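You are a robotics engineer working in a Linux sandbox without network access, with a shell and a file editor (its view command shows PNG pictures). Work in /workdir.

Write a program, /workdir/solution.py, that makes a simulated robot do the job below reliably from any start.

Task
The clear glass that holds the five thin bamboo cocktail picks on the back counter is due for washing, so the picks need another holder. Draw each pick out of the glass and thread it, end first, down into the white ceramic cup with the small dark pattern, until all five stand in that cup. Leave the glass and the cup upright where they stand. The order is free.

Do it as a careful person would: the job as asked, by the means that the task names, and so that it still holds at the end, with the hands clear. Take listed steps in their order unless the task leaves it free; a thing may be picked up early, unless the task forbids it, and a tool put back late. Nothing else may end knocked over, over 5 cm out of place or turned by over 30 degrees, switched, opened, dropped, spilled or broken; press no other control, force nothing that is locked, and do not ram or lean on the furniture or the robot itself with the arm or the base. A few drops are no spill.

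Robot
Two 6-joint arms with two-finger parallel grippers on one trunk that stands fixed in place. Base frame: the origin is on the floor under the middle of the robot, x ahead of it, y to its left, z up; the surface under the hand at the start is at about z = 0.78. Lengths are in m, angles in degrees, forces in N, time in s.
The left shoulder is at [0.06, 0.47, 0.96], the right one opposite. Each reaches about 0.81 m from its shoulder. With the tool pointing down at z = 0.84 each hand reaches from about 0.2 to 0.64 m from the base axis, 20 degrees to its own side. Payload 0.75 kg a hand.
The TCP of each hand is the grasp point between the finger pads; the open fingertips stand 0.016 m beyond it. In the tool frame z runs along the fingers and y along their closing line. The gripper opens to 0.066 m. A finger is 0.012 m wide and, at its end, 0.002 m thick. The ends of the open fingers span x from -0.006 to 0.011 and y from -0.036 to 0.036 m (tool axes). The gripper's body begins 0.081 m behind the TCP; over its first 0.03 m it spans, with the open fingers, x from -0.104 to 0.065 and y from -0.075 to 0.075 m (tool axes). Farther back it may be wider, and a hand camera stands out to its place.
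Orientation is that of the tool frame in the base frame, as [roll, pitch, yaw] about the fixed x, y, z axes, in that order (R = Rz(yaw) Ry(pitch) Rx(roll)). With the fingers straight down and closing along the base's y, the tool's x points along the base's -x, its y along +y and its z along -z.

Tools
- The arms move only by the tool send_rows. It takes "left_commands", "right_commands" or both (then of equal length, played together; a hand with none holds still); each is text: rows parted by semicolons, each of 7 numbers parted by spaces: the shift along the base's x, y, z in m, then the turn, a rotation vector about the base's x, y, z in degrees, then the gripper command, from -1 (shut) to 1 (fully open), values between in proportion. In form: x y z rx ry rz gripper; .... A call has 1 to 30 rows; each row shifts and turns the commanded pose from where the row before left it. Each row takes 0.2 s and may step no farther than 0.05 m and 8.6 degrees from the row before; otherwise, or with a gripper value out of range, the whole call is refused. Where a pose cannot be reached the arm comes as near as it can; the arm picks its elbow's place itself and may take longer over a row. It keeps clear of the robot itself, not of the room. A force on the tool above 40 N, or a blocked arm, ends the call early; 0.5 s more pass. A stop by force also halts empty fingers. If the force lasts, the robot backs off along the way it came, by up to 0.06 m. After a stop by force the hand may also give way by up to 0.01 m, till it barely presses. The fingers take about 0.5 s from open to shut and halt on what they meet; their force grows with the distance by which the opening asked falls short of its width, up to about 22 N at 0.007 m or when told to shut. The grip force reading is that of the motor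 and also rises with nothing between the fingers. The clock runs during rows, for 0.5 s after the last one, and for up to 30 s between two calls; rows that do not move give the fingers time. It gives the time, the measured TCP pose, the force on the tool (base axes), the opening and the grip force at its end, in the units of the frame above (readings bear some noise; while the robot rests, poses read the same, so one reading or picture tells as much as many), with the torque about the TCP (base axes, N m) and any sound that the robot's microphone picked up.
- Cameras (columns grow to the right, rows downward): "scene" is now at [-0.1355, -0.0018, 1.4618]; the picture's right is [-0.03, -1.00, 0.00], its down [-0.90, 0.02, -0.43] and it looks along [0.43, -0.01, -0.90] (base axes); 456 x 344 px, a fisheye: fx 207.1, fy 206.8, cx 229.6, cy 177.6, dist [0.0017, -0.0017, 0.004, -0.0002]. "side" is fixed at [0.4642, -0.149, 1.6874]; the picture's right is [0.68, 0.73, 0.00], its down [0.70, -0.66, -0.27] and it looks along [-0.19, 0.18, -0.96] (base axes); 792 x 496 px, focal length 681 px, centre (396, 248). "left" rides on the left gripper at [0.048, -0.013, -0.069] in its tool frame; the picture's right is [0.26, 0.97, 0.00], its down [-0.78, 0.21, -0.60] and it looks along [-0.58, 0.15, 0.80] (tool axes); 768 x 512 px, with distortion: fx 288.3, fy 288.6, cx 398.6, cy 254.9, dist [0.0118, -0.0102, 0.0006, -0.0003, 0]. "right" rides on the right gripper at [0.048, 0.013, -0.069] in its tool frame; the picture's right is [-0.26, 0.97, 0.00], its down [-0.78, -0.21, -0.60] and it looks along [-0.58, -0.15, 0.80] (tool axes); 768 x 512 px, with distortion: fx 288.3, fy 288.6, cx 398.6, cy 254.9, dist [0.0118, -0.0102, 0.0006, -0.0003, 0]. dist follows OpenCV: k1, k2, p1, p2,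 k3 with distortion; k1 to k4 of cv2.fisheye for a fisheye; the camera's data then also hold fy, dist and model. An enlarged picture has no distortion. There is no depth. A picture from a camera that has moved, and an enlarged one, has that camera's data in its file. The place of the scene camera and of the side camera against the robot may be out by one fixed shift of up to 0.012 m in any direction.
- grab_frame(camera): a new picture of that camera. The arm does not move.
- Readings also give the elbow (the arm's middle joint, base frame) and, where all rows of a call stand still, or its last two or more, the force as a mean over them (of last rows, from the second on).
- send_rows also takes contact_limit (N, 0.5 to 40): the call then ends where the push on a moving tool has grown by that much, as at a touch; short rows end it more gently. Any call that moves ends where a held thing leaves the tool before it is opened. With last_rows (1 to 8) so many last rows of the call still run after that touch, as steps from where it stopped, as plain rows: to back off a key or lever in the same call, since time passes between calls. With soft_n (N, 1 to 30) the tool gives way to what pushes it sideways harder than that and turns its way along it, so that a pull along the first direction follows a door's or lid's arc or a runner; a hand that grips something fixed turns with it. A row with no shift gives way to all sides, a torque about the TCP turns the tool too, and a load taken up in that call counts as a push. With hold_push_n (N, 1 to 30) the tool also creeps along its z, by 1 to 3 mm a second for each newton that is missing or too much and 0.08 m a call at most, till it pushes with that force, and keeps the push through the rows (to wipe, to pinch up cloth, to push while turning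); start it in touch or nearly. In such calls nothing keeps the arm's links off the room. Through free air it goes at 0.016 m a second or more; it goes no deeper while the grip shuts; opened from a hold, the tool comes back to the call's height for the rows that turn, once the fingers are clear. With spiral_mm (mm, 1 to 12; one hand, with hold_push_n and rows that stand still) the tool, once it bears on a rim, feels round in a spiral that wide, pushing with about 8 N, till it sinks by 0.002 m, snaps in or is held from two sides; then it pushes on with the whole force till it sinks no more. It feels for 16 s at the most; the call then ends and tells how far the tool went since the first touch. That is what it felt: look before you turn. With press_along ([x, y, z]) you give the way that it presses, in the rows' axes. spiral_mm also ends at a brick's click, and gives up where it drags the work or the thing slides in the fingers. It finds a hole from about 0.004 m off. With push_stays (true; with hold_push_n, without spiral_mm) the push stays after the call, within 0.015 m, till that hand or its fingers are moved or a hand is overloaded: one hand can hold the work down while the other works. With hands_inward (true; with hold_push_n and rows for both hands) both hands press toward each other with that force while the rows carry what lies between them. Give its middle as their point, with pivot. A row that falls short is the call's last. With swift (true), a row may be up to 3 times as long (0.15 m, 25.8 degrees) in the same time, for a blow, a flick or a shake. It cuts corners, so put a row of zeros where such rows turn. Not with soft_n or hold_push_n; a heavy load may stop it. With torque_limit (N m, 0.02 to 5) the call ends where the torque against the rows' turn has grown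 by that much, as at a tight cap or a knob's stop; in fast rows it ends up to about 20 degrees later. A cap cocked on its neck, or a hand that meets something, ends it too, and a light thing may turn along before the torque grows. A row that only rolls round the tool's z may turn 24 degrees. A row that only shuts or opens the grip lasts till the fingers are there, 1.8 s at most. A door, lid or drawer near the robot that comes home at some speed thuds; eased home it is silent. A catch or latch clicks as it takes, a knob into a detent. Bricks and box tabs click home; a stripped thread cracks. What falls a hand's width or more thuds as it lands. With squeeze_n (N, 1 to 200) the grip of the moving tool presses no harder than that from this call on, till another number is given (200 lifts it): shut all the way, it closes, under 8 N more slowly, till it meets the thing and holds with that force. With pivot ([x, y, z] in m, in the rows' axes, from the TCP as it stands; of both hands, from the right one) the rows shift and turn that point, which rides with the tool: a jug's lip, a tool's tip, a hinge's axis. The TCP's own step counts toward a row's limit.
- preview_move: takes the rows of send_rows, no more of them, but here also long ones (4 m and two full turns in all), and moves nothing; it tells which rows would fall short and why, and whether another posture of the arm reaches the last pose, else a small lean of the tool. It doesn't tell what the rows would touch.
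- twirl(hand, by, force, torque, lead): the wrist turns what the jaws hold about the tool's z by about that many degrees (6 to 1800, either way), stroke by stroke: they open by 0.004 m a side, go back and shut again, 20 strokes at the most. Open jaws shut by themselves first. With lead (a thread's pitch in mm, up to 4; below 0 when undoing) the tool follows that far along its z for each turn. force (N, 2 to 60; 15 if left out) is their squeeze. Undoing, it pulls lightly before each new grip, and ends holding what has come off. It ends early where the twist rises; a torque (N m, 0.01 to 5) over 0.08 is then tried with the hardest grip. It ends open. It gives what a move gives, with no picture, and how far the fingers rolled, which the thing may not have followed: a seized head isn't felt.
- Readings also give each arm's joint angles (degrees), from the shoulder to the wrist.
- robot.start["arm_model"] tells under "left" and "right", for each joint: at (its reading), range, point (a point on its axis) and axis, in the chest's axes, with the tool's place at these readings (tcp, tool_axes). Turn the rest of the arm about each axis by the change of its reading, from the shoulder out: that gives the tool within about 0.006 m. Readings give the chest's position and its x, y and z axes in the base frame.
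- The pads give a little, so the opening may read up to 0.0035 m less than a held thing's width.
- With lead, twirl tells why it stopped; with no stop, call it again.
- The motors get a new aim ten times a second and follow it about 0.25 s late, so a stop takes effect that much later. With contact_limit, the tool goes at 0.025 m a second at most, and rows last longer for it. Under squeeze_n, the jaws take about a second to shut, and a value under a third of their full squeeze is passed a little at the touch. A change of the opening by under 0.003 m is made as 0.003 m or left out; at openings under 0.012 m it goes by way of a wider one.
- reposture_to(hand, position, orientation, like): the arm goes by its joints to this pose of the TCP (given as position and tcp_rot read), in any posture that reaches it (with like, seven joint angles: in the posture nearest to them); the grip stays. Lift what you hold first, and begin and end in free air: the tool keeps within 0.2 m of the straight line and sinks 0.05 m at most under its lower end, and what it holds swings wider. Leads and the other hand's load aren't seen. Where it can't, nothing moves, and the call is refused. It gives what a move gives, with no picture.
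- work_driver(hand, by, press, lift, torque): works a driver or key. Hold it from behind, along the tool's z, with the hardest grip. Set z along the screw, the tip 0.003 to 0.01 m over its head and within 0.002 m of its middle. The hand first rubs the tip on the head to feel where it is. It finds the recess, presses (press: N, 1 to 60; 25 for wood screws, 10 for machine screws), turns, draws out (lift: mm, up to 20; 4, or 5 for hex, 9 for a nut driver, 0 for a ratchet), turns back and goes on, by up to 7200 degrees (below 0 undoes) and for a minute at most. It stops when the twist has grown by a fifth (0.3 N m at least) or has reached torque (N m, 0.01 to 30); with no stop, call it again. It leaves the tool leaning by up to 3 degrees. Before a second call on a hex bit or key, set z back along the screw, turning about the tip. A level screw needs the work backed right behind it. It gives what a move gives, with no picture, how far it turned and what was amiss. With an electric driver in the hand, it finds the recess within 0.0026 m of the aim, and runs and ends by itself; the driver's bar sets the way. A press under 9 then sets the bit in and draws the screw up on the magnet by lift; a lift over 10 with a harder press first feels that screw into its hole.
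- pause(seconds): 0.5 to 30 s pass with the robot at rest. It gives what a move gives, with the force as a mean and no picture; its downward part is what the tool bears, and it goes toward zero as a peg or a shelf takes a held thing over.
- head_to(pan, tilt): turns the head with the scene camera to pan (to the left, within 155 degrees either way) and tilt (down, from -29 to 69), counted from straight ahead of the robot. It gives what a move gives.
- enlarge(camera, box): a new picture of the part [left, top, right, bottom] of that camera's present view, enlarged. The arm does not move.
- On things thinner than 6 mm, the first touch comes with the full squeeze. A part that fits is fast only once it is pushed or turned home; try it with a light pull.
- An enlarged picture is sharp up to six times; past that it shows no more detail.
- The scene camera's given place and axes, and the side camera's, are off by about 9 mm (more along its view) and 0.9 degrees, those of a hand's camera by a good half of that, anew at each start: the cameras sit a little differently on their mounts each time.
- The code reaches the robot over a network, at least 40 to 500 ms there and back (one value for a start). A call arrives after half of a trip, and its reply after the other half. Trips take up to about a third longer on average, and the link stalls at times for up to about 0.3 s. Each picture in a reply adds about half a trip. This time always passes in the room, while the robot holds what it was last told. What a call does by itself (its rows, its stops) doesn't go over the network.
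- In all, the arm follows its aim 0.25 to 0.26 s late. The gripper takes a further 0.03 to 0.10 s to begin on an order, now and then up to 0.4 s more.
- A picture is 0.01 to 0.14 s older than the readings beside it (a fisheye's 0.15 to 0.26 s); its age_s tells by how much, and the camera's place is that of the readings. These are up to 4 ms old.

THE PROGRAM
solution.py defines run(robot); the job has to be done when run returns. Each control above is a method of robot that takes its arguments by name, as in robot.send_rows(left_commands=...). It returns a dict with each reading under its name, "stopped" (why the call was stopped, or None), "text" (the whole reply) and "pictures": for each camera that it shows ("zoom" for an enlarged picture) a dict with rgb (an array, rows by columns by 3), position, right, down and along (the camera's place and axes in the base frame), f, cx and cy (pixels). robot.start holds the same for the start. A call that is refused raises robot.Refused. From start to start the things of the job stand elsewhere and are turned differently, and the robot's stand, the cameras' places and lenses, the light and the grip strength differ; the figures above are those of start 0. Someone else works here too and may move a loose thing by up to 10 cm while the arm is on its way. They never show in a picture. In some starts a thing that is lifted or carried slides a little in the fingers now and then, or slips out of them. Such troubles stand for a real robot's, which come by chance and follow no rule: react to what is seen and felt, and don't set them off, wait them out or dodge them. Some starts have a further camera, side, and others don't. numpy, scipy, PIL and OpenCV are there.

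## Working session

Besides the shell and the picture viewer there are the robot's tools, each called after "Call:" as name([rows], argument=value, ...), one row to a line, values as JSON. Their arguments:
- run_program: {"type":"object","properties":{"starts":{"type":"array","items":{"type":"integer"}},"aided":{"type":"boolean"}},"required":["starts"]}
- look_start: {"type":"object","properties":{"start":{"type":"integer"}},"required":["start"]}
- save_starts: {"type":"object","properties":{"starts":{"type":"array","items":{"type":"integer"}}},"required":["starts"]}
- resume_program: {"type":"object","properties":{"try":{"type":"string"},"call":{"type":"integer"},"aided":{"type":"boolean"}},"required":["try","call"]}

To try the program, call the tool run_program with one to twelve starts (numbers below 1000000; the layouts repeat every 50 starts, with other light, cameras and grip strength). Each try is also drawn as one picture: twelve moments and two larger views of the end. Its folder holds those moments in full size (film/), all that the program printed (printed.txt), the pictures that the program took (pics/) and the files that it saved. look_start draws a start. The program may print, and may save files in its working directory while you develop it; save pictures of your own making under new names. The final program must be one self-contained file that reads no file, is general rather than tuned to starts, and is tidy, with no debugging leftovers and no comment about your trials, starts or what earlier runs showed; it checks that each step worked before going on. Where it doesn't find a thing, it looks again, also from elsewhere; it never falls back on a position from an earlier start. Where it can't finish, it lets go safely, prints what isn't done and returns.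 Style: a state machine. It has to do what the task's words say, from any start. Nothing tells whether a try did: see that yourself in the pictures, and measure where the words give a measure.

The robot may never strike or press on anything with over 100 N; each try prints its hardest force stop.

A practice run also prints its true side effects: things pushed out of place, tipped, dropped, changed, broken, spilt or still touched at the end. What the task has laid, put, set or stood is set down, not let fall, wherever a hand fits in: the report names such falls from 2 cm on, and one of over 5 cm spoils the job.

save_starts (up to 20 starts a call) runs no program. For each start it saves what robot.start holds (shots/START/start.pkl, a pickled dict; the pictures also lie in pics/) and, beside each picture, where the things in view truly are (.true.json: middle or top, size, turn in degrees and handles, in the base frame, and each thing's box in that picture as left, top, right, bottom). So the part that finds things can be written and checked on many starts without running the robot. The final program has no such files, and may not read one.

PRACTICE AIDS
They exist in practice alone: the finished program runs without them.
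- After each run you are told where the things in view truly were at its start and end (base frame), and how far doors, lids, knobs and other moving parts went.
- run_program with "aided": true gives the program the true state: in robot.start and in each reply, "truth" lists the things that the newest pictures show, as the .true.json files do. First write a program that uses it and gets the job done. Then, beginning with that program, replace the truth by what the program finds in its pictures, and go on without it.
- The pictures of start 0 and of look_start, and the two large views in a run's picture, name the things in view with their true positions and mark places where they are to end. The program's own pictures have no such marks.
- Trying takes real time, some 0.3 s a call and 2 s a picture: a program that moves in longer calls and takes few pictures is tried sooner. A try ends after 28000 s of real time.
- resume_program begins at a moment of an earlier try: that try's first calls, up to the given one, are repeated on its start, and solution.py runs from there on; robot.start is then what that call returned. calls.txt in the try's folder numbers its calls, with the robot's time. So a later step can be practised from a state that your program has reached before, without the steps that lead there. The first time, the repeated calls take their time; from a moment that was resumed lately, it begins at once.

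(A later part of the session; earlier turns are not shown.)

```bash
cd /workdir && cat src/a_head.py src/b_vision.py
```

```text
"""Moves five bamboo picks from a clear glass into a white cup.

Every hand picture is first located against the counter's pattern as the head
camera sees it, because the joint readings alone are some degrees off. The picks
are then found as thin wooden bars that agree with all pictures at once.
"""
import copy

import cv2
import numpy as np
from numpy.lib.stride_tricks import sliding_window_view
from scipy.ndimage import map_coordinates
from scipy.optimize import least_squares
from scipy.spatial.transform import Rotation

UP = np.array([0.0, 0.0, 1.0])
PICKS = 5
COUNTER_Z = 0.78
MIDDLE = np.array([0.41, -0.01, COUNTER_Z])     # of the counter in front of the robot
FLOOR_Z = 0.788                 # inner bottom of the glass and of the cup
RIM_Z = 0.885                   # rim of both
CUP_RADIUS, GLASS_RADIUS = 0.041, 0.036
LENGTH, WIDTH, THICKNESS = 0.14, 0.007, 0.003
LYING_Z = COUNTER_Z + THICKNESS / 2
FINGER_END = 0.016              # along the tool's z
PAD = np.array([0.004, 0.0, 0.004])     # middle of the pads in the tool frame


# ---------------------------------------------------------------- geometry

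def norm(v):
    return np.linalg.norm(v, axis=-1)


def unit(v):
    return v / (norm(v)[..., None] + 1e-12)


def flat(v):
    return v * np.array([1.0, 1.0, 0.0])


def turn(vector):
    return Rotation.from_rotvec(vector).as_matrix()


def turn_of(matrix):
    return Rotation.from_matrix(matrix).as_rotvec()


def difference(pose, start):
    """The shift and the rotation vector that lead from the start to the pose."""
    return np.r_[pose[0] - start[0], turn_of(pose[1] @ start[1].T)]


def shifted(pose, change):
    return pose[0] + change[:3], turn(change[3:]) @ pose[1]


def subdivide(path, metres, degrees):
    """Poses along the path, no farther apart than given, without its first one."""
    poses = []
    for start, end in zip(path, path[1:]):
        change = difference(end, start)
        count = int(max(norm(change[:3]) / metres, np.degrees(norm(change[3:])) / degrees)) + 1
        poses += [shifted(start, change * k / count) for k in range(1, count + 1)]
    return poses


def solve(slopes, error):
    return np.linalg.solve(slopes.T @ slopes + 1e-5 * np.eye(6), slopes.T @ error)


def circle(centre, radius, count=36):
    a = np.linspace(0, 2 * np.pi, count, endpoint=False)
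    return centre + radius * np.column_stack([np.cos(a), np.sin(a), 0 * a])


def lattice(*axes):
    """All combinations of the values along the axes, as an array of points."""
    return np.stack(np.meshgrid(*axes, indexing="ij"), -1)


class Pick:
    """A flat bar: its lower end, its direction and the direction of its width."""

    def __init__(self, foot, axis, wide=(1.0, 0.3, 0.1)):
        self.foot, self.axis = foot, unit(axis)
        self.thin = unit(np.cross(self.axis, wide))
        self.wide = np.cross(self.thin, self.axis)
        self.top = foot + LENGTH * self.axis
        self.stands = self.axis[2] > 0.75

    def points(self, count=29):
        return np.linspace(self.foot, self.top, count)

    def corners(self):
        steps = lattice([0, LENGTH], [-WIDTH / 2, WIDTH / 2], [-THICKNESS / 2, THICKNESS / 2])
        return self.foot + steps.reshape(-1, 3) @ [self.axis, self.wide, self.thin]

    def at_height(self, z):
        return self.foot + self.axis * (z - self.foot[2]) / max(self.axis[2], 0.1)

    def either_way(self):
        """The pick with each end as its top that could be taken for one."""
        return [self, Pick(self.top, -self.axis, self.wide)] if self.axis[2] < 0.2 else [self]

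    def carried_by(self, pose):
        """This pick, given in the tool frame, in the base frame."""
        return Pick(pose[0] + pose[1] @ self.foot, pose[1] @ self.axis, pose[1] @ self.wide)

    def seen_from(self, pose):
        """This pick in the tool frame."""
        return self.carried_by((-pose[1].T @ pose[0], pose[1].T))

    def varied(self, x):
        """The pick with its foot shifted, its top shifted across it, and rolled."""
        axis = self.top + x[3] * self.wide + x[4] * self.thin - self.foot - x[:3]
        return Pick(self.foot + x[:3], axis, np.cos(x[5]) * self.wide + np.sin(x[5]) * self.thin)


# ---------------------------------------------------------------- pictures

def blur(image, sigma):
    return cv2.GaussianBlur(image, (0, 0), sigma)


def grow(mask, pixels):
    kernel = cv2.getStructuringElement(cv2.MORPH_ELLIPSE, (2 * pixels + 1, 2 * pixels + 1))
    return cv2.dilate(mask.astype(np.uint8), kernel) > 0


class View:
    """A picture without distortion, with its camera's place and axes."""

    def __init__(self, picture):
        self.focal = np.array([picture["f"], picture.get("fy", picture["f"])])
        self.centre = np.array([picture["cx"], picture["cy"]])
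        self.place = np.array(picture["position"], float)
        self.axes = turn(turn_of(np.column_stack([picture[k] for k in ("right", "down", "along")])))
        rgb = picture["rgb"]
        if "dist" in picture:
            lens = np.vstack([np.column_stack([np.diag(self.focal), self.centre]), UP])
            rgb = cv2.undistort(rgb, lens, np.array(picture["dist"], float))
        rgb = rgb.astype(np.float32)
        r, g, b = cv2.split(blur(rgb, 0.7))
        orange = np.minimum((g - b) / (g + b + 20), 3 * (r - g) / (r + g + 20))
        self.wood = orange - 0.185 - 0.4 * np.median(orange)
        self.yellow = (np.minimum(r, g) - b) / (np.median(g) + 60)
        self.light = np.log(rgb.mean(2) + 8)
        self.white = np.log(b + 8)
        self.hidden = np.zeros(self.wood.shape, bool)

    def for_fallen(self):
        """This view with thin yellow stripes as its wood: a pick that is lit on its face looks pale."""
        view, size = copy.copy(self), int(0.016 * self.focal[0] / (self.place[2] - COUNTER_Z))
        view.wood = cv2.morphologyEx(self.yellow, cv2.MORPH_TOPHAT, np.ones((size, size), np.uint8)) - 0.13
        return view

    def nudge(self, change):
        self.axes, self.place = turn(change[:3]) @ self.axes, self.place + change[3:]

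    def project(self, points):
        local = (points - self.place) @ self.axes
        return local[..., :2] / np.maximum(local[..., 2:], 1e-3) * self.focal + self.centre

    def rays(self, pixels):
        local = np.column_stack([(pixels - self.centre) / self.focal, np.ones(len(pixels))])
        return unit(local @ self.axes.T)

    def sample(self, image, points):
        """The image's values at a two-dimensional array of points; 0 outside it."""
        pixels = self.project(points).astype(np.float32)
        return cv2.remap(image.astype(np.float32), pixels, None, cv2.INTER_LINEAR)

    def cover(self, points):
        """The mask of the pixels inside the points' outline."""
        pixels = np.clip(self.project(points), -4000, 4000).round().astype(np.int32)
        mask = np.zeros(self.wood.shape, np.uint8)
        return cv2.fillConvexPoly(mask, cv2.convexHull(pixels), 1) > 0


WIDE, NARROW = (0.06, 0.015, 0.005), (0.01, 0.005)      # how far off a view is sought, step by step


class Counter:
    """The counter's pattern seen from above; it tells where a hand camera truly is."""

    CELL, PATCH = 0.00125, 16
    GRID = lattice(np.arange(0.15, 0.8, CELL), np.arange(-0.36, 0.34, CELL), [COUNTER_Z])[:, :, 0]

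    def __init__(self, head_view):
        self.pattern, self.seen = self.from_above(head_view)

    def from_above(self, view):
        light = view.sample(view.light, self.GRID)
        fine = blur(light, 0.8) - blur(light, 4)
        fine /= np.sqrt(blur(fine * fine, 4)) + 0.02
        ray = self.GRID - view.place
        sharp = norm(ray) ** 2 / -ray[..., 2] / view.focal[0] < 0.0035
        seen = sharp & (view.sample(~view.hidden, self.GRID) > 0.9)
        return fine * seen, seen

    def matches(self, view, reach):
        """The places of patches in the view, and their likeness to the pattern at each offset."""
        pattern, seen = self.from_above(view)
        h, r = self.PATCH, int(reach / self.CELL)
        whole = ~grow(~(seen & self.seen), h - 2)
        padded = np.pad(self.pattern, r)
        corners = 12 * np.argwhere(whole[:-2 * h:12, :-2 * h:12] & whole[h:-h:12, h:-h:12])
        likeness = [cv2.matchTemplate(padded[i:i + 2 * (h + r) + 1, j:j + 2 * (h + r) + 1],
                                      pattern[i:i + 2 * h + 1, j:j + 2 * h + 1], cv2.TM_CCORR_NORMED) for i, j in corners]
        return self.GRID[tuple(corners.T + h)], np.maximum(np.reshape(likeness, (-1, 2 * r + 1, 2 * r + 1)), 0) ** 2

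    def slopes(self, view, places):
        """By how many cells the places slide over the counter as the view's camera turns and shifts."""
        ray = places - view.place
        slide = np.eye(3)[:2] - (ray[:, :2] / ray[:, 2:])[:, :, None] * UP
        return np.concatenate([np.cross(ray[:, None], slide), slide], 2) / self.CELL

    @staticmethod
    def climb(likeness, slopes, guesses, steps):
        """Moves guesses uphill on the patches' likeness, dropping the worse half each time; gives the best."""
        maps = likeness, *np.gradient(likeness, axis=(1, 2))
        squares = np.einsum("nij,nik->njk", slopes, slopes)
        for _ in range(steps):
            cells = np.einsum("nij,mj->imn", slopes, guesses) + likeness.shape[1] // 2
            where = [np.broadcast_to(np.arange(len(slopes)), cells.shape[1:]), *cells]
            height, *rise = (map_coordinates(m, where, order=1) for m in maps)
            pull = np.einsum("nij,imn->mj", slopes, np.array(rise)) - guesses
            stiffness = 0.5 * np.tensordot(height, squares, 1) + np.eye(guesses.shape[1])
            better = np.argsort(0.5 * norm(guesses) ** 2 - height.sum(1))[:max(len(guesses) // 2, 8)]
            guesses = (guesses + np.linalg.solve(stiffness, pull[..., None])[..., 0])[better]
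        return guesses[0]

    def shift(self, view, reach):
        """Moves the view's camera to where its patches are most like the pattern."""
        places, likeness = self.matches(view, reach)
        if len(places) < 20:
            return
        scale = reach * np.repeat([1.0, 0.3], 3)
        slopes, size = self.slopes(view, places) * scale, likeness.shape[1]
        peaks = np.column_stack(np.divmod(likeness.reshape(len(places), -1).argmax(1), size)) - size // 2
        odds = likeness.max((1, 2)) + 1e-6
        trios = np.random.default_rng(0).choice(len(places), (400, 3), p=odds / odds.sum())
        rows = slopes[trios].reshape(-1, 6, 6)
        guesses = np.linalg.solve(rows.transpose(0, 2, 1) @ rows + np.eye(6), rows.transpose(0, 2, 1) @ peaks[trios].reshape(-1, 6, 1))
        view.nudge(scale * self.climb(likeness, slopes, np.vstack([np.zeros(6), guesses[..., 0]]), 14))

    def locate(self, view, reaches):
        """Corrects the view's camera; gives how alike the two patterns then are."""
        for reach in reaches:
            self.shift(view, reach)
        pattern, seen = self.from_above(view)
        weight = (seen & self.seen) * np.minimum(0.3 / norm(self.GRID - view.place), 1) ** 3
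        mine, theirs = (np.sum(weight * p * p) + 1 for p in (pattern, self.pattern))
        return np.sum(weight * pattern * self.pattern) / np.sqrt(mine * theirs)

    def level(self, head, views):
        """Corrects the head camera's own tilt from located hand views."""
        scale = np.r_[np.tile(np.repeat([0.05, 0.02], 3), len(views)), np.repeat([0.01, 0.005], 3)]
        slopes, likeness = [], []
        for k, view in enumerate(views):
            places, alike = self.matches(view, 0.005)
            rows = np.zeros((len(places), 2, len(scale)))
            rows[..., 6 * k:6 * k + 6], rows[..., -6:] = self.slopes(view, places), -self.slopes(head, places)
            slopes.append(rows * scale)
            likeness.append(alike)
        changes = scale * self.climb(np.vstack(likeness), np.vstack(slopes), 0 * scale[None], 30)
        for view, change in zip(views + [head], changes.reshape(-1, 6)):
            view.nudge(change)
        self.pattern, self.seen = self.from_above(head)


def finger_edges(width, side):
    """Outer edge, end and inner edge of a finger in the tool frame, each as two points."""
    front, back = np.array([0.0095, 0.0012, FINGER_END]), np.array([-0.0003, 0.0, FINGER_END])
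    edges = [[front + [0.0062, 0.0126, -0.03], front], [front * [1, 0, 1], back], [back, back + [-0.0045, 0, -0.03]]]
    return (np.array(edges) + [0, width / 2, 0]) * [1, side, 1]


def find_mount(views, width, place, axes):
    """The camera's place in the tool frame at which the dark fingers' outlines fit the pictures."""
    view = View.__new__(View)
    view.focal, view.centre, view.place, view.axes = views[0].focal, views[0].centre, place, axes
    light = blur(np.mean([v.light for v in views], 0), 1.0)
    points, outward = [], []
    for side in (-1, 1):
        for (a, b), count in zip(finger_edges(width, side), (24, 12, 20)):
            along = unit(view.project(b) - view.project(a))
            points += list(np.linspace(a, b, count))
            outward += [side * np.array([-along[1], along[0]])] * count
    best = np.zeros(3)
    for step, count in ((0.001, 15), (0.0003, 5)):
        span = step * np.arange(-count, count + 1)
        shifts = best + lattice(span, span, span).reshape(-1, 3)
        pixels = view.project(np.array(points) - shifts[:, None])
        outside, inside = (cv2.remap(light, (pixels + gap * np.array(outward)).astype(np.float32), None, cv2.INTER_LINEAR)
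                           for gap in (2, -2))
        fit = np.tanh((outside - inside) / 0.4).mean(1)
        best = shifts[fit.argmax()]
    return place + best


# ---------------------------------------------------------------- the cup and the picks

AREA_X, AREA_Y, AREA_CELL = (0.14, 0.68), (-0.28, 0.28), 0.00125
AREA = lattice(np.arange(*AREA_X, AREA_CELL), np.arange(*AREA_Y, AREA_CELL), [0.0])[:, :, 0]


def find_cup(view):
    """The middle of the cup's rim, a thin white ring, or None."""
    span = AREA_CELL * np.arange(-40, 41)
    x, y = np.meshgrid(span, span)
    radius, sector = np.hypot(x, y), np.round(np.arctan2(y, x) * 8 / np.pi) % 16
    white = view.sample(view.white, AREA + RIM_Z * UP) - np.median(view.white)
    bare = 1.001 - view.sample(grow(view.wood > 0, 1), AREA + RIM_Z * UP)
    score = 0
    for k in range(16):
        arcs = [((np.abs(radius - r) < 0.0018) & (sector == k)).astype(np.float32) for r in (0.032, 0.0388, 0.045)]
        inside, rim, outside = (cv2.filter2D(white * bare, -1, arc) / cv2.filter2D(bare, -1, arc) for arc in arcs)
        score = score + np.tanh(10 * (rim - np.maximum(inside, outside))) * (rim > 0.3) / 16
    return AREA.reshape(-1, 3)[score.argmax()] + RIM_Z * UP if score.max() > 0.52 else None


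def behind_wall(cup, place, points):
    """Whether the cup's wall stands between the place and each of the points."""
    low = points[..., 2:] < RIM_Z
    start = (points - cup)[..., :2]
    way = (place - points)[..., :2] * low * (RIM_Z - points[..., 2:]) / (place[2] - points[..., 2:] + 1e-9)
    share = np.clip(-(start * way).sum(-1) / ((way * way).sum(-1) + 1e-12), 0, 1)
    return low[..., 0] & (norm(start + share[..., None] * way) < CUP_RADIUS + 0.002) \
        & (np.maximum(norm(start), norm(start + way)) > CUP_RADIUS - 0.006)


class Witness:
    """Tells of points: 1 for wood, -2 for none, and 0 where fingers, glare or the cup may hide it."""

    def __init__(self, view, cup):
        self.view, self.cup = view, cup
        self.body = view.cover(np.vstack([circle(cup, CUP_RADIUS), circle(flat(cup) + COUNTER_Z * UP, CUP_RADIUS)]))
        glare = grow(view.white > np.median(view.white) + 0.8, 1) & ~self.body
        self.votes = np.where(grow(view.wood > 0, 2), 1.0, np.where(view.hidden | glare, 0.0, -2.0))

    def visible(self, points):
        near = self.view.sample(self.body, points) > 0
        near[near] = behind_wall(self.cup, self.view.place, points[near])
        return ~near

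    def ask(self, points):
        return self.view.sample(self.votes, points) * self.visible(points)


def breadth(pick, view):
    """The direction across the pick as the view sees it, and half the pick's breadth that way."""
    across = unit(np.cross(pick.axis, pick.foot - view.place))
    return across, WIDTH / 2 * abs(across @ pick.wide) + THICKNESS / 2 * abs(across @ pick.thin)


def side_points(pick, others, view, reach):
    """Where the wood ends on either side of the pick, unless another pick ends there."""
    across, half = breadth(pick, view)
    sides = np.repeat([-1, 1], 24)
    middles = np.tile(pick.points(26)[1:-1], (2, 1))
    offsets = half + np.linspace(-reach, reach, 21)
    lines = middles[:, None] + (sides[:, None] * offsets)[..., None] * across
    wood = view.sample(view.wood, lines)
    ends = (wood[:, :-1] > 0) & (wood[:, 1:] < 0) & (view.sample(view.hidden, lines)[:, 1:] == 0)
    row = np.nonzero(ends.any(1))[0]
    k = (ends[row] / (1 + np.abs(np.arange(20) - 9.5))).argmax(1)
    share = (wood[row, k] / (wood[row, k] - wood[row, k + 1]))[:, None]
    points, sides = lines[row, k] * (1 - share) + lines[row, k + 1] * share, sides[row]
    for other in others:
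        same_way = sides * np.sign(breadth(other, view)[0] @ across)
        mine = np.abs(overhang(pick, view, points, sides)) < np.abs(overhang(other, view, points, same_way))
        pixels, (foot, top) = view.project(points), view.project(np.array([other.foot, other.top]))
        mine |= ((pixels - foot) @ (top - foot) < 0) | ((pixels - top) @ (top - foot) > 0)
        points, sides = points[mine], sides[mine]
    return points, sides


def overhang(pick, view, points, sides):
    """How many pixels the points seem to lie outside the given sides of the pick."""
    across, half = breadth(pick, view)
    rays, to_foot = unit(points - view.place), pick.foot - view.place
    onward = np.cross(across, pick.axis)
    return (sides * (rays @ across) - half * (rays @ onward) / (to_foot @ onward)) * view.focal[0] - 0.2


def fit_pick(pick, others, views, reaches=(0.003, 0.0015), foot_spread=(0.02, 0.02, 0.0001)):
    """The pick laid onto the wooden edges beside it."""
    spread = np.array([*foot_spread, 0.02, 0.02, 10.0])
    for reach in reaches:
        edges = [side_points(pick, others, view, reach) for view in views]

        def misfit(x):
            varied = pick.varied(x * spread)
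            return np.concatenate([x] + [overhang(varied, view, *edge) for view, edge in zip(views, edges)])

        fits = [least_squares(misfit, np.r_[np.zeros(5), roll], loss="cauchy", f_scale=300 * reach, max_nfev=8)
                for roll in ((0, 0.08, 0.16, 0.24) if reach > 0.002 else (0,))]
        pick = pick.varied(min(fits, key=lambda fit: fit.cost).x * spread)
    return pick


def fit_picks(picks, views):
    picks = list(picks)
    for k in 2 * list(range(len(picks))):
        picks[k] = fit_pick(picks[k], picks[:k] + picks[k + 1:], views)
    return picks


def standing_lines(witnesses, cup):
    """Feet and directions of lines from a vessel's bottom to above its rim that look wooden."""
    heights = np.linspace(FLOOR_Z + 0.02, RIM_Z + 0.012, 10)
    volume = np.array([sum(w.ask(AREA + z * UP) for w in witnesses) for z in heights])
    tops = 2 * np.argwhere(volume[-1, ::2, ::2] >= 1.5)
    tops = tops[np.argsort(-volume[-1][tuple(tops.T)])[:400]]
    span = np.arange(-70, 71, 2)
    steps = lattice(span, span).reshape(-1, 2)
    steps = steps[norm(steps) <= 70]
    share = (heights[-1] - heights) / (heights[-1] - FLOOR_Z)
    paths = np.round(steps[:, None] * share[:, None]).astype(int) + 70
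    volume = np.pad(volume, ((0, 0), (70, 70), (70, 70)), constant_values=-9)
    feet, axes = [], []
    for i, j in tops:
        score = volume[np.arange(len(heights)), i + paths[..., 0], j + paths[..., 1]].mean(1)
        at_foot, at_rim = (norm((AREA[i, j] - cup)[:2] + AREA_CELL * steps * part) < CUP_RADIUS - 0.002 for part in (1, 0.11))
        score[at_foot != at_rim] = -99
        for k in np.argsort(-score)[:25]:
            foot = AREA[i, j] + [*(AREA_CELL * steps[k]), FLOOR_Z]
            feet.append(foot)
            axes.append(AREA[i, j] + heights[-1] * UP - foot)
    return np.reshape(feet, (-1, 3)), unit(np.reshape(axes, (-1, 3)))


def find_picks(views, cup):
    """The standing picks: lines are taken one by one for as long as they explain more wood."""
    witnesses = [Witness(view, cup) for view in views]
    feet, axes = standing_lines(witnesses, cup)
    if not len(feet):
        return []
    lines = feet[:, None] + axes[:, None] * np.linspace(0.02, LENGTH - 0.004, 24)[:, None]
    against = sum(np.minimum(w.ask(lines), 0) for w in witnesses).mean(1)

    def new_wood(points, known):
        share = []
        for view, witness in zip(views, witnesses):
            wood = view.wood > 0
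            for pick in known:
                wood &= ~grow(view.cover(pick.corners()), 2)
            share.append((view.sample(wood, points) * witness.visible(points)).mean(1))
        return np.sum(share, 0)

    picks = []
    for _ in range(PICKS + 2):
        gain = new_wood(lines, picks) + against
        best = gain.argmax()
        if gain[best] < 0.3:
            break
        picks.append(fit_pick(Pick(feet[best], axes[best]), [], views))
        against[best] = -9
    picks = fit_picks(picks, views)
    while picks:
        own = [new_wood(p.points()[None, 4:], [q for q in picks if q is not p])[0] for p in picks]
        if min(own) > 0.3 and len(picks) <= PICKS:
            break
        picks.pop(int(np.argmin(own)))
    return picks


def find_fallen(views, cup, glass, known):
    """A pick that lies on the counter or rests on a vessel, seen beside the known ones, or None."""
    witnesses = [Witness(view.for_fallen(), cup) for view in views]
    for witness in witnesses:
        for pick in known:
            witness.votes[grow(witness.view.cover(pick.corners()), 4)] = 0
    layers = AREA[::2, ::2] + np.arange(LYING_Z, RIM_Z + 0.04, 0.004)[:, None, None, None] * UP
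    points = np.vstack([layer[sum(w.ask(layer) for w in witnesses) > 1.5] for layer in layers])
    if len(points) < 20:
        return None
    starts, ends = points[np.random.default_rng(0).integers(len(points), size=(2, 4000))]
    axes = unit(ends - starts) * np.where(ends[:, 2:] < starts[:, 2:], -1, 1)
    lines = starts[:, None] + axes[:, None] * np.arange(-70, 70)[:, None] * LENGTH / 70
    score = sliding_window_view(sum(w.ask(lines) for w in witnesses), 70, axis=1).mean(2)
    feet, tops = lines[:, :71], lines[:, 69:]
    gap = sliding_window_view(np.minimum(norm(flat(lines - cup)), norm(flat(lines - glass))), 70, axis=1).min(2)
    rests = (feet[..., 2] > COUNTER_Z - 0.004) & (gap < np.where(tops[..., 2] < COUNTER_Z + 0.025, 0.2, 0.05))
    score *= rests & (norm(ends - starts) > 0.03)[:, None]
    best, first = np.unravel_index(score.argmax(), score.shape)
    return fit_fallen(Pick(feet[best, first], axes[best]), views, cup) if score.max() > 1.8 else None


def fit_fallen(pick, views, cup):
    """The pick laid along the middle of the stripes near it, by a narrowing random search."""
    witnesses = [Witness(view.for_fallen(), cup) for view in views]
    for witness in witnesses:
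        view = witness.view
        stripes = np.where(view.hidden, 0.3, view.wood > 0).astype(np.float32)
        witness.votes = blur(stripes, 0.0025 * view.focal[0] / norm(pick.top - view.place)) - 0.3
    ends, random = np.array([pick.foot, pick.top]), np.random.default_rng(0)
    for spread in np.geomspace(0.004, 0.0005, 10):
        trials = ends + random.normal(0, spread, (600, 2, 3))
        trials[..., 2] = np.maximum(trials[..., 2], LYING_Z)
        middles, axes = trials.mean(1), unit(trials[:, 1] - trials[:, 0])
        lines = middles[:, None] + axes[:, None] * np.linspace(-LENGTH / 2, LENGTH / 2, 70)[:, None]
        score = sum(w.ask(lines) for w in witnesses).mean(1)
        ends = lines[np.argsort(-score)[:20]][:, [0, -1]].mean(0)
    return Pick(ends[0], ends[1] - ends[0], np.cross(UP, ends[1] - ends[0]) + 1e-6)


def confirms(view, pick, cup):
    """Whether the view shows the pick's upper half where it is thought to be."""
    votes = Witness(view, cup).ask(pick.points()[None, 14:-1])
    return (votes > 0.5).sum() > 3 * (votes < -0.5).sum() + 2


def find_held(expected, pose, views, before):
    """The pick in the fingers, which may have turned or slid since it was taken, or None."""
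    place, axes = pose
    hanging = (place + axes @ PAD - expected.foot) @ expected.axis
    options = lattice(np.arange(-60, 61) * 0.015, np.arange(-2, 3) * 0.012, np.arange(-2, 3) * 0.002)
    swing, lean, along = options.reshape(-1, 3).T[..., None]
    forward = np.cross(axes[:, 1], expected.axis)
    downward = unit(-expected.axis + np.tan(swing) * forward + lean * axes[:, 1])
    starts = expected.foot + hanging * expected.axis + along * forward
    lines = starts[:, None] + downward[:, None] * np.arange(0.02, 0.165, 0.002)[:, None]
    feet = lines[:, 31:-4]
    score = -0.2 * np.log1p(norm(feet - expected.foot) / 0.003) - 20 * np.abs(along) - 4 * np.abs(lean)
    on_pick, past_foot = np.repeat([0.06, 0.2, 0], [27, 4, 5]), np.repeat([0, 0.2], [32, 4])
    for view, unknown in zip(views, (views[0].hidden, grow(before.wood > 0, 3))):
        wood = grow(view.wood > 0, 1)
        for agrees, weights in ((wood, on_pick), (~wood, past_foot)):
            votes = view.sample(blur((agrees - 0.85) * ~unknown, 1.0), lines)
            score += sliding_window_view(votes, len(weights), axis=1) @ weights
    best, end = np.unravel_index(score.argmax(), score.shape)
    seen = max(view.sample(view.wood > 0, lines[None, best, :end + 31]).mean() for view in views)
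    return Pick(feet[best, end], -downward[best], expected.wide) if seen > 0.4 else None
```

```bash
cd /workdir && cat src/c_arm.py src/d_plan.py
```

```text
# ---------------------------------------------------------------- the arms

GENTLE, FIRM = 6, 200           # limits of the squeeze, N


def tool_axes(closing, line, angle):
    """Tool axes that close across a line, with the fingers at an angle to its downward way."""
    along = np.sin(angle)[..., None] * np.cross(closing, line) - np.cos(angle)[..., None] * line
    return np.stack([np.cross(closing, along), closing + 0 * along, along], -1)


class Arm:
    """Moves one arm. A pose is (place, axes) of the TCP, as the cameras see it."""

    JOINTS = [0, 1, 3, 4, 5, 6]
    FRICTION_LAG = np.radians([0.14, 0.98, 0.58, 0.05, 0.15, 0.15])
    WRIST, REACH = 0.2, 0.585           # TCP to wrist, and the farthest wrist from the shoulder

    def __init__(self, robot, hand):
        self.robot, self.hand = robot, hand
        model, chest = robot.start["arm_model"][hand], np.array(robot.start["chest position"])
        self.zero = np.radians(model["at"])[self.JOINTS]
        self.pivots = np.array(model["point"])[self.JOINTS] + chest
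        self.hinges = unit(np.array(model["axis"])[self.JOINTS])
        self.tool = np.array(model["tcp"]) + chest, turn(turn_of(np.transpose(model["tool_axes"])))
        self.shoulder = self.pivots[1]
        self.take(robot.start)
        self.aim, self.opening, self.squeeze = self.reading, self.width, FIRM
        self.sag, self.way = np.zeros(6), np.zeros(6)
        self.forget()
        view, (place, axes) = View(robot.start["pictures"][hand]), self.reading
        self.camera = axes.T @ (view.place - place), axes.T @ view.axes

    def take(self, reply):
        axes = Rotation.from_euler("xyz", reply[self.hand + "_tcp_rot"], degrees=True).as_matrix()
        self.reading = np.array(reply[self.hand + "_position"]), axes
        self.angles = np.radians(reply[self.hand + "_joint angles"])[self.JOINTS]
        self.width = reply[self.hand + "_width"]

    @property
    def pose(self):
        return shifted(self.reading, self.error(self.angles))

    def error(self, angles):
        """From the reading to the true pose, at these joint angles."""
        return self.effects(angles) @ self.faults

    def effects(self, angles):
        """What typical faults do to the pose: of each joint, the stand, the camera and the scale."""
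        (place, axes), slopes = self.forward(angles)
        return np.column_stack([0.04 * slopes, 0.012 * np.eye(6, 3), np.kron(np.diag([0.003, 0.01]), axes),
                                np.r_[0.02 * (place - MIDDLE), 0, 0, 0]])

    def forget(self):
        self.faults, self.doubt = np.zeros(16), np.eye(16)

    def set_camera(self, view):
        """Puts the view's camera where the arm believes it, and masks the fingers in it."""
        place, axes = self.pose
        view.place, view.axes = place + axes @ self.camera[0], axes @ self.camera[1]
        view.hidden = self.fingers_in(view)
        view.posture = self.reading, self.angles

    def learn_from(self, view):
        """Updates the faults, as a Kalman filter, with a located view of the hand's camera."""
        reading, angles = view.posture
        axes = view.axes @ self.camera[1].T
        seen = difference((view.place - axes @ self.camera[0], axes), reading)
        effects, doubt = self.effects(angles), self.doubt + 0.03 ** 2 * np.eye(16)
        noise = np.diag(np.repeat([0.0008, 0.003], 3) ** 2)
        gain = doubt @ effects.T @ np.linalg.inv(effects @ doubt @ effects.T + noise)
        self.faults = self.faults + gain @ (seen - effects @ self.faults)
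        self.doubt = doubt - gain @ effects @ doubt

    def fingers_in(self, view):
        place, axes = self.pose
        mask = False
        for side in (-1, 1):
            (outer, front), _, (back, inner) = finger_edges(self.width, side)
            roots = [front + 2.2 * (outer - front), back + 2.2 * (inner - back)]
            points = np.array([front, back, *roots, roots[0] + [0, 0.08 * side, 0]])
            mask = mask | view.cover(place + points @ axes.T)
        return grow(mask, 4)

    def heading(self, point):
        return unit(flat(point - self.shoulder))

    def pose_at(self, place, lean, yaw=0.0):
        """The pose whose fingers lean away from the shoulder, with the camera beneath."""
        closing = turn(np.radians(yaw) * UP) @ np.cross(UP, self.heading(place))
        return self.within_reach(place, tool_axes(closing, UP, np.radians(lean)), place)

    def looking_at(self, point, lean, yaw):
        """A pose whose camera sees the point clear of the fingers and of the picture's edge."""
        axes = tool_axes(turn(np.radians(yaw) * UP) @ np.cross(UP, self.heading(point)), UP, np.radians(lean))
        return self.within_reach(point - axes @ (self.camera[0] + [-0.055, 0, 0.265]), axes, point)

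    def stretch(self, place, axes):
        error = self.error(self.angles)
        return norm(place - error[:3] - self.WRIST * axes[..., 2] @ turn(error[3:]) - self.shoulder)

    def within_reach(self, place, axes, pivot):
        """The pose, pitched about the pivot by as much as the arm's length asks for."""
        hinge = np.cross(self.heading(place), UP)
        for angle in np.radians(np.arange(45)):
            pitch = turn(angle * hinge)
            pose = pivot + pitch @ (place - pivot), pitch @ axes
            if self.stretch(*pose) < self.REACH:
                break
        return pose

    def forward(self, angles):
        """The tool's pose at these joint angles, and how it changes with them."""
        axes, shift, hinges, pivots = np.eye(3), np.zeros(3), [], []
        for hinge, pivot, step in zip(self.hinges, self.pivots, turn(self.hinges * (angles - self.zero)[:, None])):
            hinges.append(axes @ hinge)
            pivots.append(axes @ pivot + shift)
            axes, shift = axes @ step, shift + axes @ (pivot - step @ pivot)
        place = axes @ self.tool[0] + shift
        return (place, axes @ self.tool[1]), np.hstack([np.cross(hinges, place - pivots), hinges]).T

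    def inverse(self, pose, angles):
        for _ in range(12):
            reached, slopes = self.forward(angles)
            error = difference(pose, reached)
            if np.abs(error).max() < 1e-5:
                break
            angles = angles + np.clip(solve(slopes, error), -0.3, 0.3)
        return angles, slopes

    def send(self, steps):
        """Plays the steps as rows; false if the robot stopped early."""
        grip = np.clip(self.opening / 0.033 - 1, -1, 1)
        for k in range(0, len(steps), 30):
            rows = [" ".join("%.5f" % v for v in (*step[:3], *np.degrees(step[3:]), grip)) for step in steps[k:k + 30]]
            reply = self.robot.send_rows(squeeze_n=self.squeeze, **{self.hand + "_commands": "; ".join(rows)})
            self.take(reply)
            if reply["stopped"]:
                self.aim, self.way = self.reading, np.zeros(6)
                return False
        return True

    def grip(self, opening):
        self.opening = opening
        self.send([np.zeros(6)] * 3)

    def move(self, *path, step=0.04):
        """Goes through the poses, aiming ahead of friction and sag; true if it got there."""
        angles = turned_at = self.inverse(self.reading, self.angles)[0]
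        steps = []
        for pose in subdivide([self.pose, *path], step, 6.0):
            for _ in range(2):
                reading = shifted(pose, -self.error(angles))
                angles, slopes = self.inverse(reading, angles)
            moves = np.abs(angles - turned_at) > np.radians(0.12)
            self.way = np.where(moves, np.sign(angles - turned_at), self.way)
            turned_at = np.where(moves, angles, turned_at)
            lead = slopes @ (self.FRICTION_LAG * self.way - self.sag)
            for aim in subdivide([self.aim, shifted(reading, lead)], 0.049, 8.4):
                steps.append(difference(aim, self.aim))
                self.aim = aim
        if not self.send(steps + [np.zeros(6)]):
            return False
        if norm(self.pose[0] - path[-1][0]) > 0.018:
            return False
        lag = solve(self.inverse(self.reading, self.angles)[1], difference(self.reading, self.aim))
        self.sag += 0.6 * np.clip(lag + self.FRICTION_LAG * self.way - self.sag, -0.03, 0.03)
        return True


# ---------------------------------------------------------------- planning

GRASP_OPENING, RELEASE_OPENING = 0.018, 0.014
RELEASE_Z = FLOOR_Z + 0.005     # of a pick's foot
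TRAVEL_Z = 0.946                # what travels stays above the picks' tops


def clearance(places, axes, points, opening):
    """The least distance from the gripper, with the gap between its fingers, to points and counter."""
    x, y, z = np.moveaxis((points - places[:, None]) @ axes, -1, 0)
    back = np.maximum(FINGER_END - z, 0)
    fingers = np.max([z - FINGER_END, x - 0.010 - 0.2 * back, -x - 0.001 - 0.15 * back,
                      0.92 * (np.abs(y) - opening / 2 - 0.002 - 0.42 * back)], 0)
    body = np.max([z + 0.081, x - 0.065, -x - 0.104, np.abs(y) - 0.075], 0)
    camera = np.sqrt((x - 0.055) ** 2 + np.maximum(np.abs(y) - 0.013, 0) ** 2 + (z + 0.078) ** 2) - 0.028
    gaps = np.min([fingers, body - 0.005, camera - 0.003], 0).min(1)
    return np.minimum(gaps, underside(places, axes) - COUNTER_Z - 0.005)


def underside(places, axes):
    """The height of the lowest corner of the gripper's body."""
    corners = lattice([-0.104, 0.075], [-0.075, 0.075], [-0.078]).reshape(-1, 3)
    return places[:, 2] + (axes[:, 2] @ corners.T).min(1)


def obstacles(picks, cup, glass):
    """Points on the picks and on the walls of both vessels."""
    walls = [circle(centre - depth * UP, radius - taper * depth, 24)
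             for centre, radius, taper in ((cup, CUP_RADIUS - 0.002, 0), (glass, GLASS_RADIUS - 0.002, 0.08))
             for depth in (0.002, 0.025, 0.05, 0.075, 0.1)]
    return np.vstack(walls + [pick.points(36)[12 * pick.stands:] for pick in picks])


def crowding(gap):
    """The cost of a small or missing gap."""
    return np.maximum(0.009 - gap, 0) * 700 + np.maximum(0.003 - gap, 0) * 3000


def awkwardness(arm, places, axes):
    """The cost of a stretched arm, of a hand turned out of the arm's plane, and of a low one."""
    stretch = arm.stretch(places, axes)
    yaw = np.degrees(np.arccos(np.clip((axes[..., 1] * np.cross(UP, arm.heading(places))).sum(-1), -1, 1)))
    unfit = (stretch > arm.REACH) | (yaw > 140) | (axes[..., 2, 2] > 0.2)
    low = np.clip(0.93 - underside(places, axes), 0, 0.03)
    return np.maximum(stretch - 0.565, 0) * 100 + np.minimum(yaw / 30, (yaw / 30) ** 2) + low * 200 + 1000 * unfit


def on_counter(pick):
    return pick.top[2] < COUNTER_Z + 0.012


def grasp_pose(pick, axes, depth):
    """The pose with the pick between the pads, drawn off the wall that it leans on, or with the fingertips on the counter."""
    outward = unit(flat(pick.axis)) * pick.stands
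    line = unit(pick.axis + outward * max(0.07 - 0.22 * norm(flat(pick.axis)), 0))
    closing = unit(axes[..., 1] - (axes[..., 1] @ line)[..., None] * line)
    axes = turn(np.cross(axes[..., 1], closing)) @ axes
    place = pick.top - np.multiply.outer(depth, pick.axis) - 0.002 * closing * (closing @ outward)[..., None] - axes @ PAD
    tips = place + axes @ [PAD[0], 0, FINGER_END]
    sunk = np.maximum(COUNTER_Z - 0.001 - tips[..., 2:], 0)
    return place + axes[..., 2] * sunk / np.minimum(axes[..., 2:, 2], -0.3), axes


def plan_grasp(arm, pick, others, cup, glass):
    """The cheapest way for the arm to take the pick: cost, tool axes and depth below its top."""
    depths = [0.014, 0.009, 0.004] if pick.stands else [0.014, 0.024, 0.034]
    angles = np.arange(5, 60 if pick.stands else 100, 4)
    spin, angle, depth = lattice(np.radians(np.arange(0, 360, 10)), np.radians(angles), depths).reshape(-1, 3).T
    closing = np.outer(np.cos(spin), pick.thin) + np.outer(np.sin(spin), pick.wide)
    places, axes = grasp_pose(pick, tool_axes(closing, pick.axis, angle), depth)
    needed = 4 + np.degrees(np.arcsin(np.clip((norm(flat(cup - arm.shoulder)) - 0.565) / arm.WRIST, 0, 1)))
    cost = awkwardness(arm, places, axes) + np.abs(0.014 - depth) * 500
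    cost += np.abs(np.degrees(angle) - max(needed, 18)) / 8 + max(needed - 25, 0) / 4
    cost += 100 * np.abs(closing[:, 2]) if on_counter(pick) else 2 * np.sin(2 * spin) ** 2 + 3 * np.sin(spin) ** 2
    cost += 1000 * (underside(places, axes) < COUNTER_Z + 0.012) + 1000 * (axes[:, 2, 2] > -0.3)
    best = np.argsort(cost)[:400]
    cost[best] += crowding(clearance(places[best], axes[best], obstacles(others, cup, glass), GRASP_OPENING))
    best = best[cost[best].argmin()]
    return cost[best], axes[best], depth[best]


def drawing_path(arm, pick):
    """Poses that take the held pick off the rim and straight out of the glass, or up from where it lies."""
    place, axes = arm.pose
    if not pick.stands:
        return [arm.within_reach(p, axes, p) for p in np.linspace(place, flat(place) + (TRAVEL_Z + 0.13) * UP, 7)[1:]]
    first = 0.025 * pick.axis - 0.007 * unit(flat(pick.axis))
    onward = UP + flat(pick.axis) * (0.6 if pick.axis[2] < 0.96 else -0.2)
    path = []
    for rise in np.linspace(0, TRAVEL_Z - pick.foot[2] - first[2], 6):
        lifted = Pick(pick.foot + first + rise * onward, pick.axis)
        path.append(arm.within_reach(place + first + rise * onward, axes, gate(lifted)))
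    return path


def gate(pick):
    """Where the pick passes the rims' height, or its foot once that is higher."""
    return pick.at_height(max(RIM_Z, pick.foot[2]))


def plan_threading(arm, held, others, cup, glass):
    """The pose in which the held pick stands on a free side of the cup, leaning outward."""
    bearing, yaw = np.radians(lattice(np.arange(0, 360, 10), np.arange(-180, 180, 10)).reshape(-1, 2).T)
    outward = np.column_stack([np.cos(bearing), np.sin(bearing), 0 * bearing])
    feet = flat(cup) + 0.015 * outward + RELEASE_Z * UP
    lines = unit(cup + 0.025 * outward - feet)
    closing = unit(np.cross(lines, turn(yaw[:, None] * UP) @ arm.heading(cup)))
    gripped = unit(np.array([0, 1, 0]) - held.axis[1] * held.axis)
    axes = tool_axes(closing, lines, 0 * yaw) @ tool_axes(gripped, held.axis, np.zeros(())).T
    places = feet - axes @ held.foot
    cost = awkwardness(arm, places, axes)
    for other in others:
        gaps = norm(np.cross(other.points()[:, None] - feet, lines))
        cost += crowding(gaps.min(0) - 0.005) * 0.5 + np.maximum(0.05 - gaps[-1], 0) * 60
    best = np.argsort(cost)[:400]
    cost[best] += crowding(clearance(places[best], axes[best], obstacles(others, cup, glass), RELEASE_OPENING) - 0.003)
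    best = best[cost[best].argmin()]
    return places[best], axes[best]


def threading_path(arm, held, goal):
    """Poses that lead the held pick's foot down through the cup's middle and then out to the goal."""
    stood = held.carried_by(goal)
    path = []
    for z in np.r_[np.linspace(TRAVEL_Z, RELEASE_Z + 0.05, 5), RELEASE_Z + 0.015, RELEASE_Z]:
        inward = np.interp(z - RELEASE_Z, [0.015, 0.05], [0, 0.012])
        foot = stood.at_height(z) - inward * unit(flat(stood.axis))
        path.append(arm.within_reach(goal[0] + foot - stood.foot, goal[1], gate(Pick(foot, stood.axis))))
    return path
```

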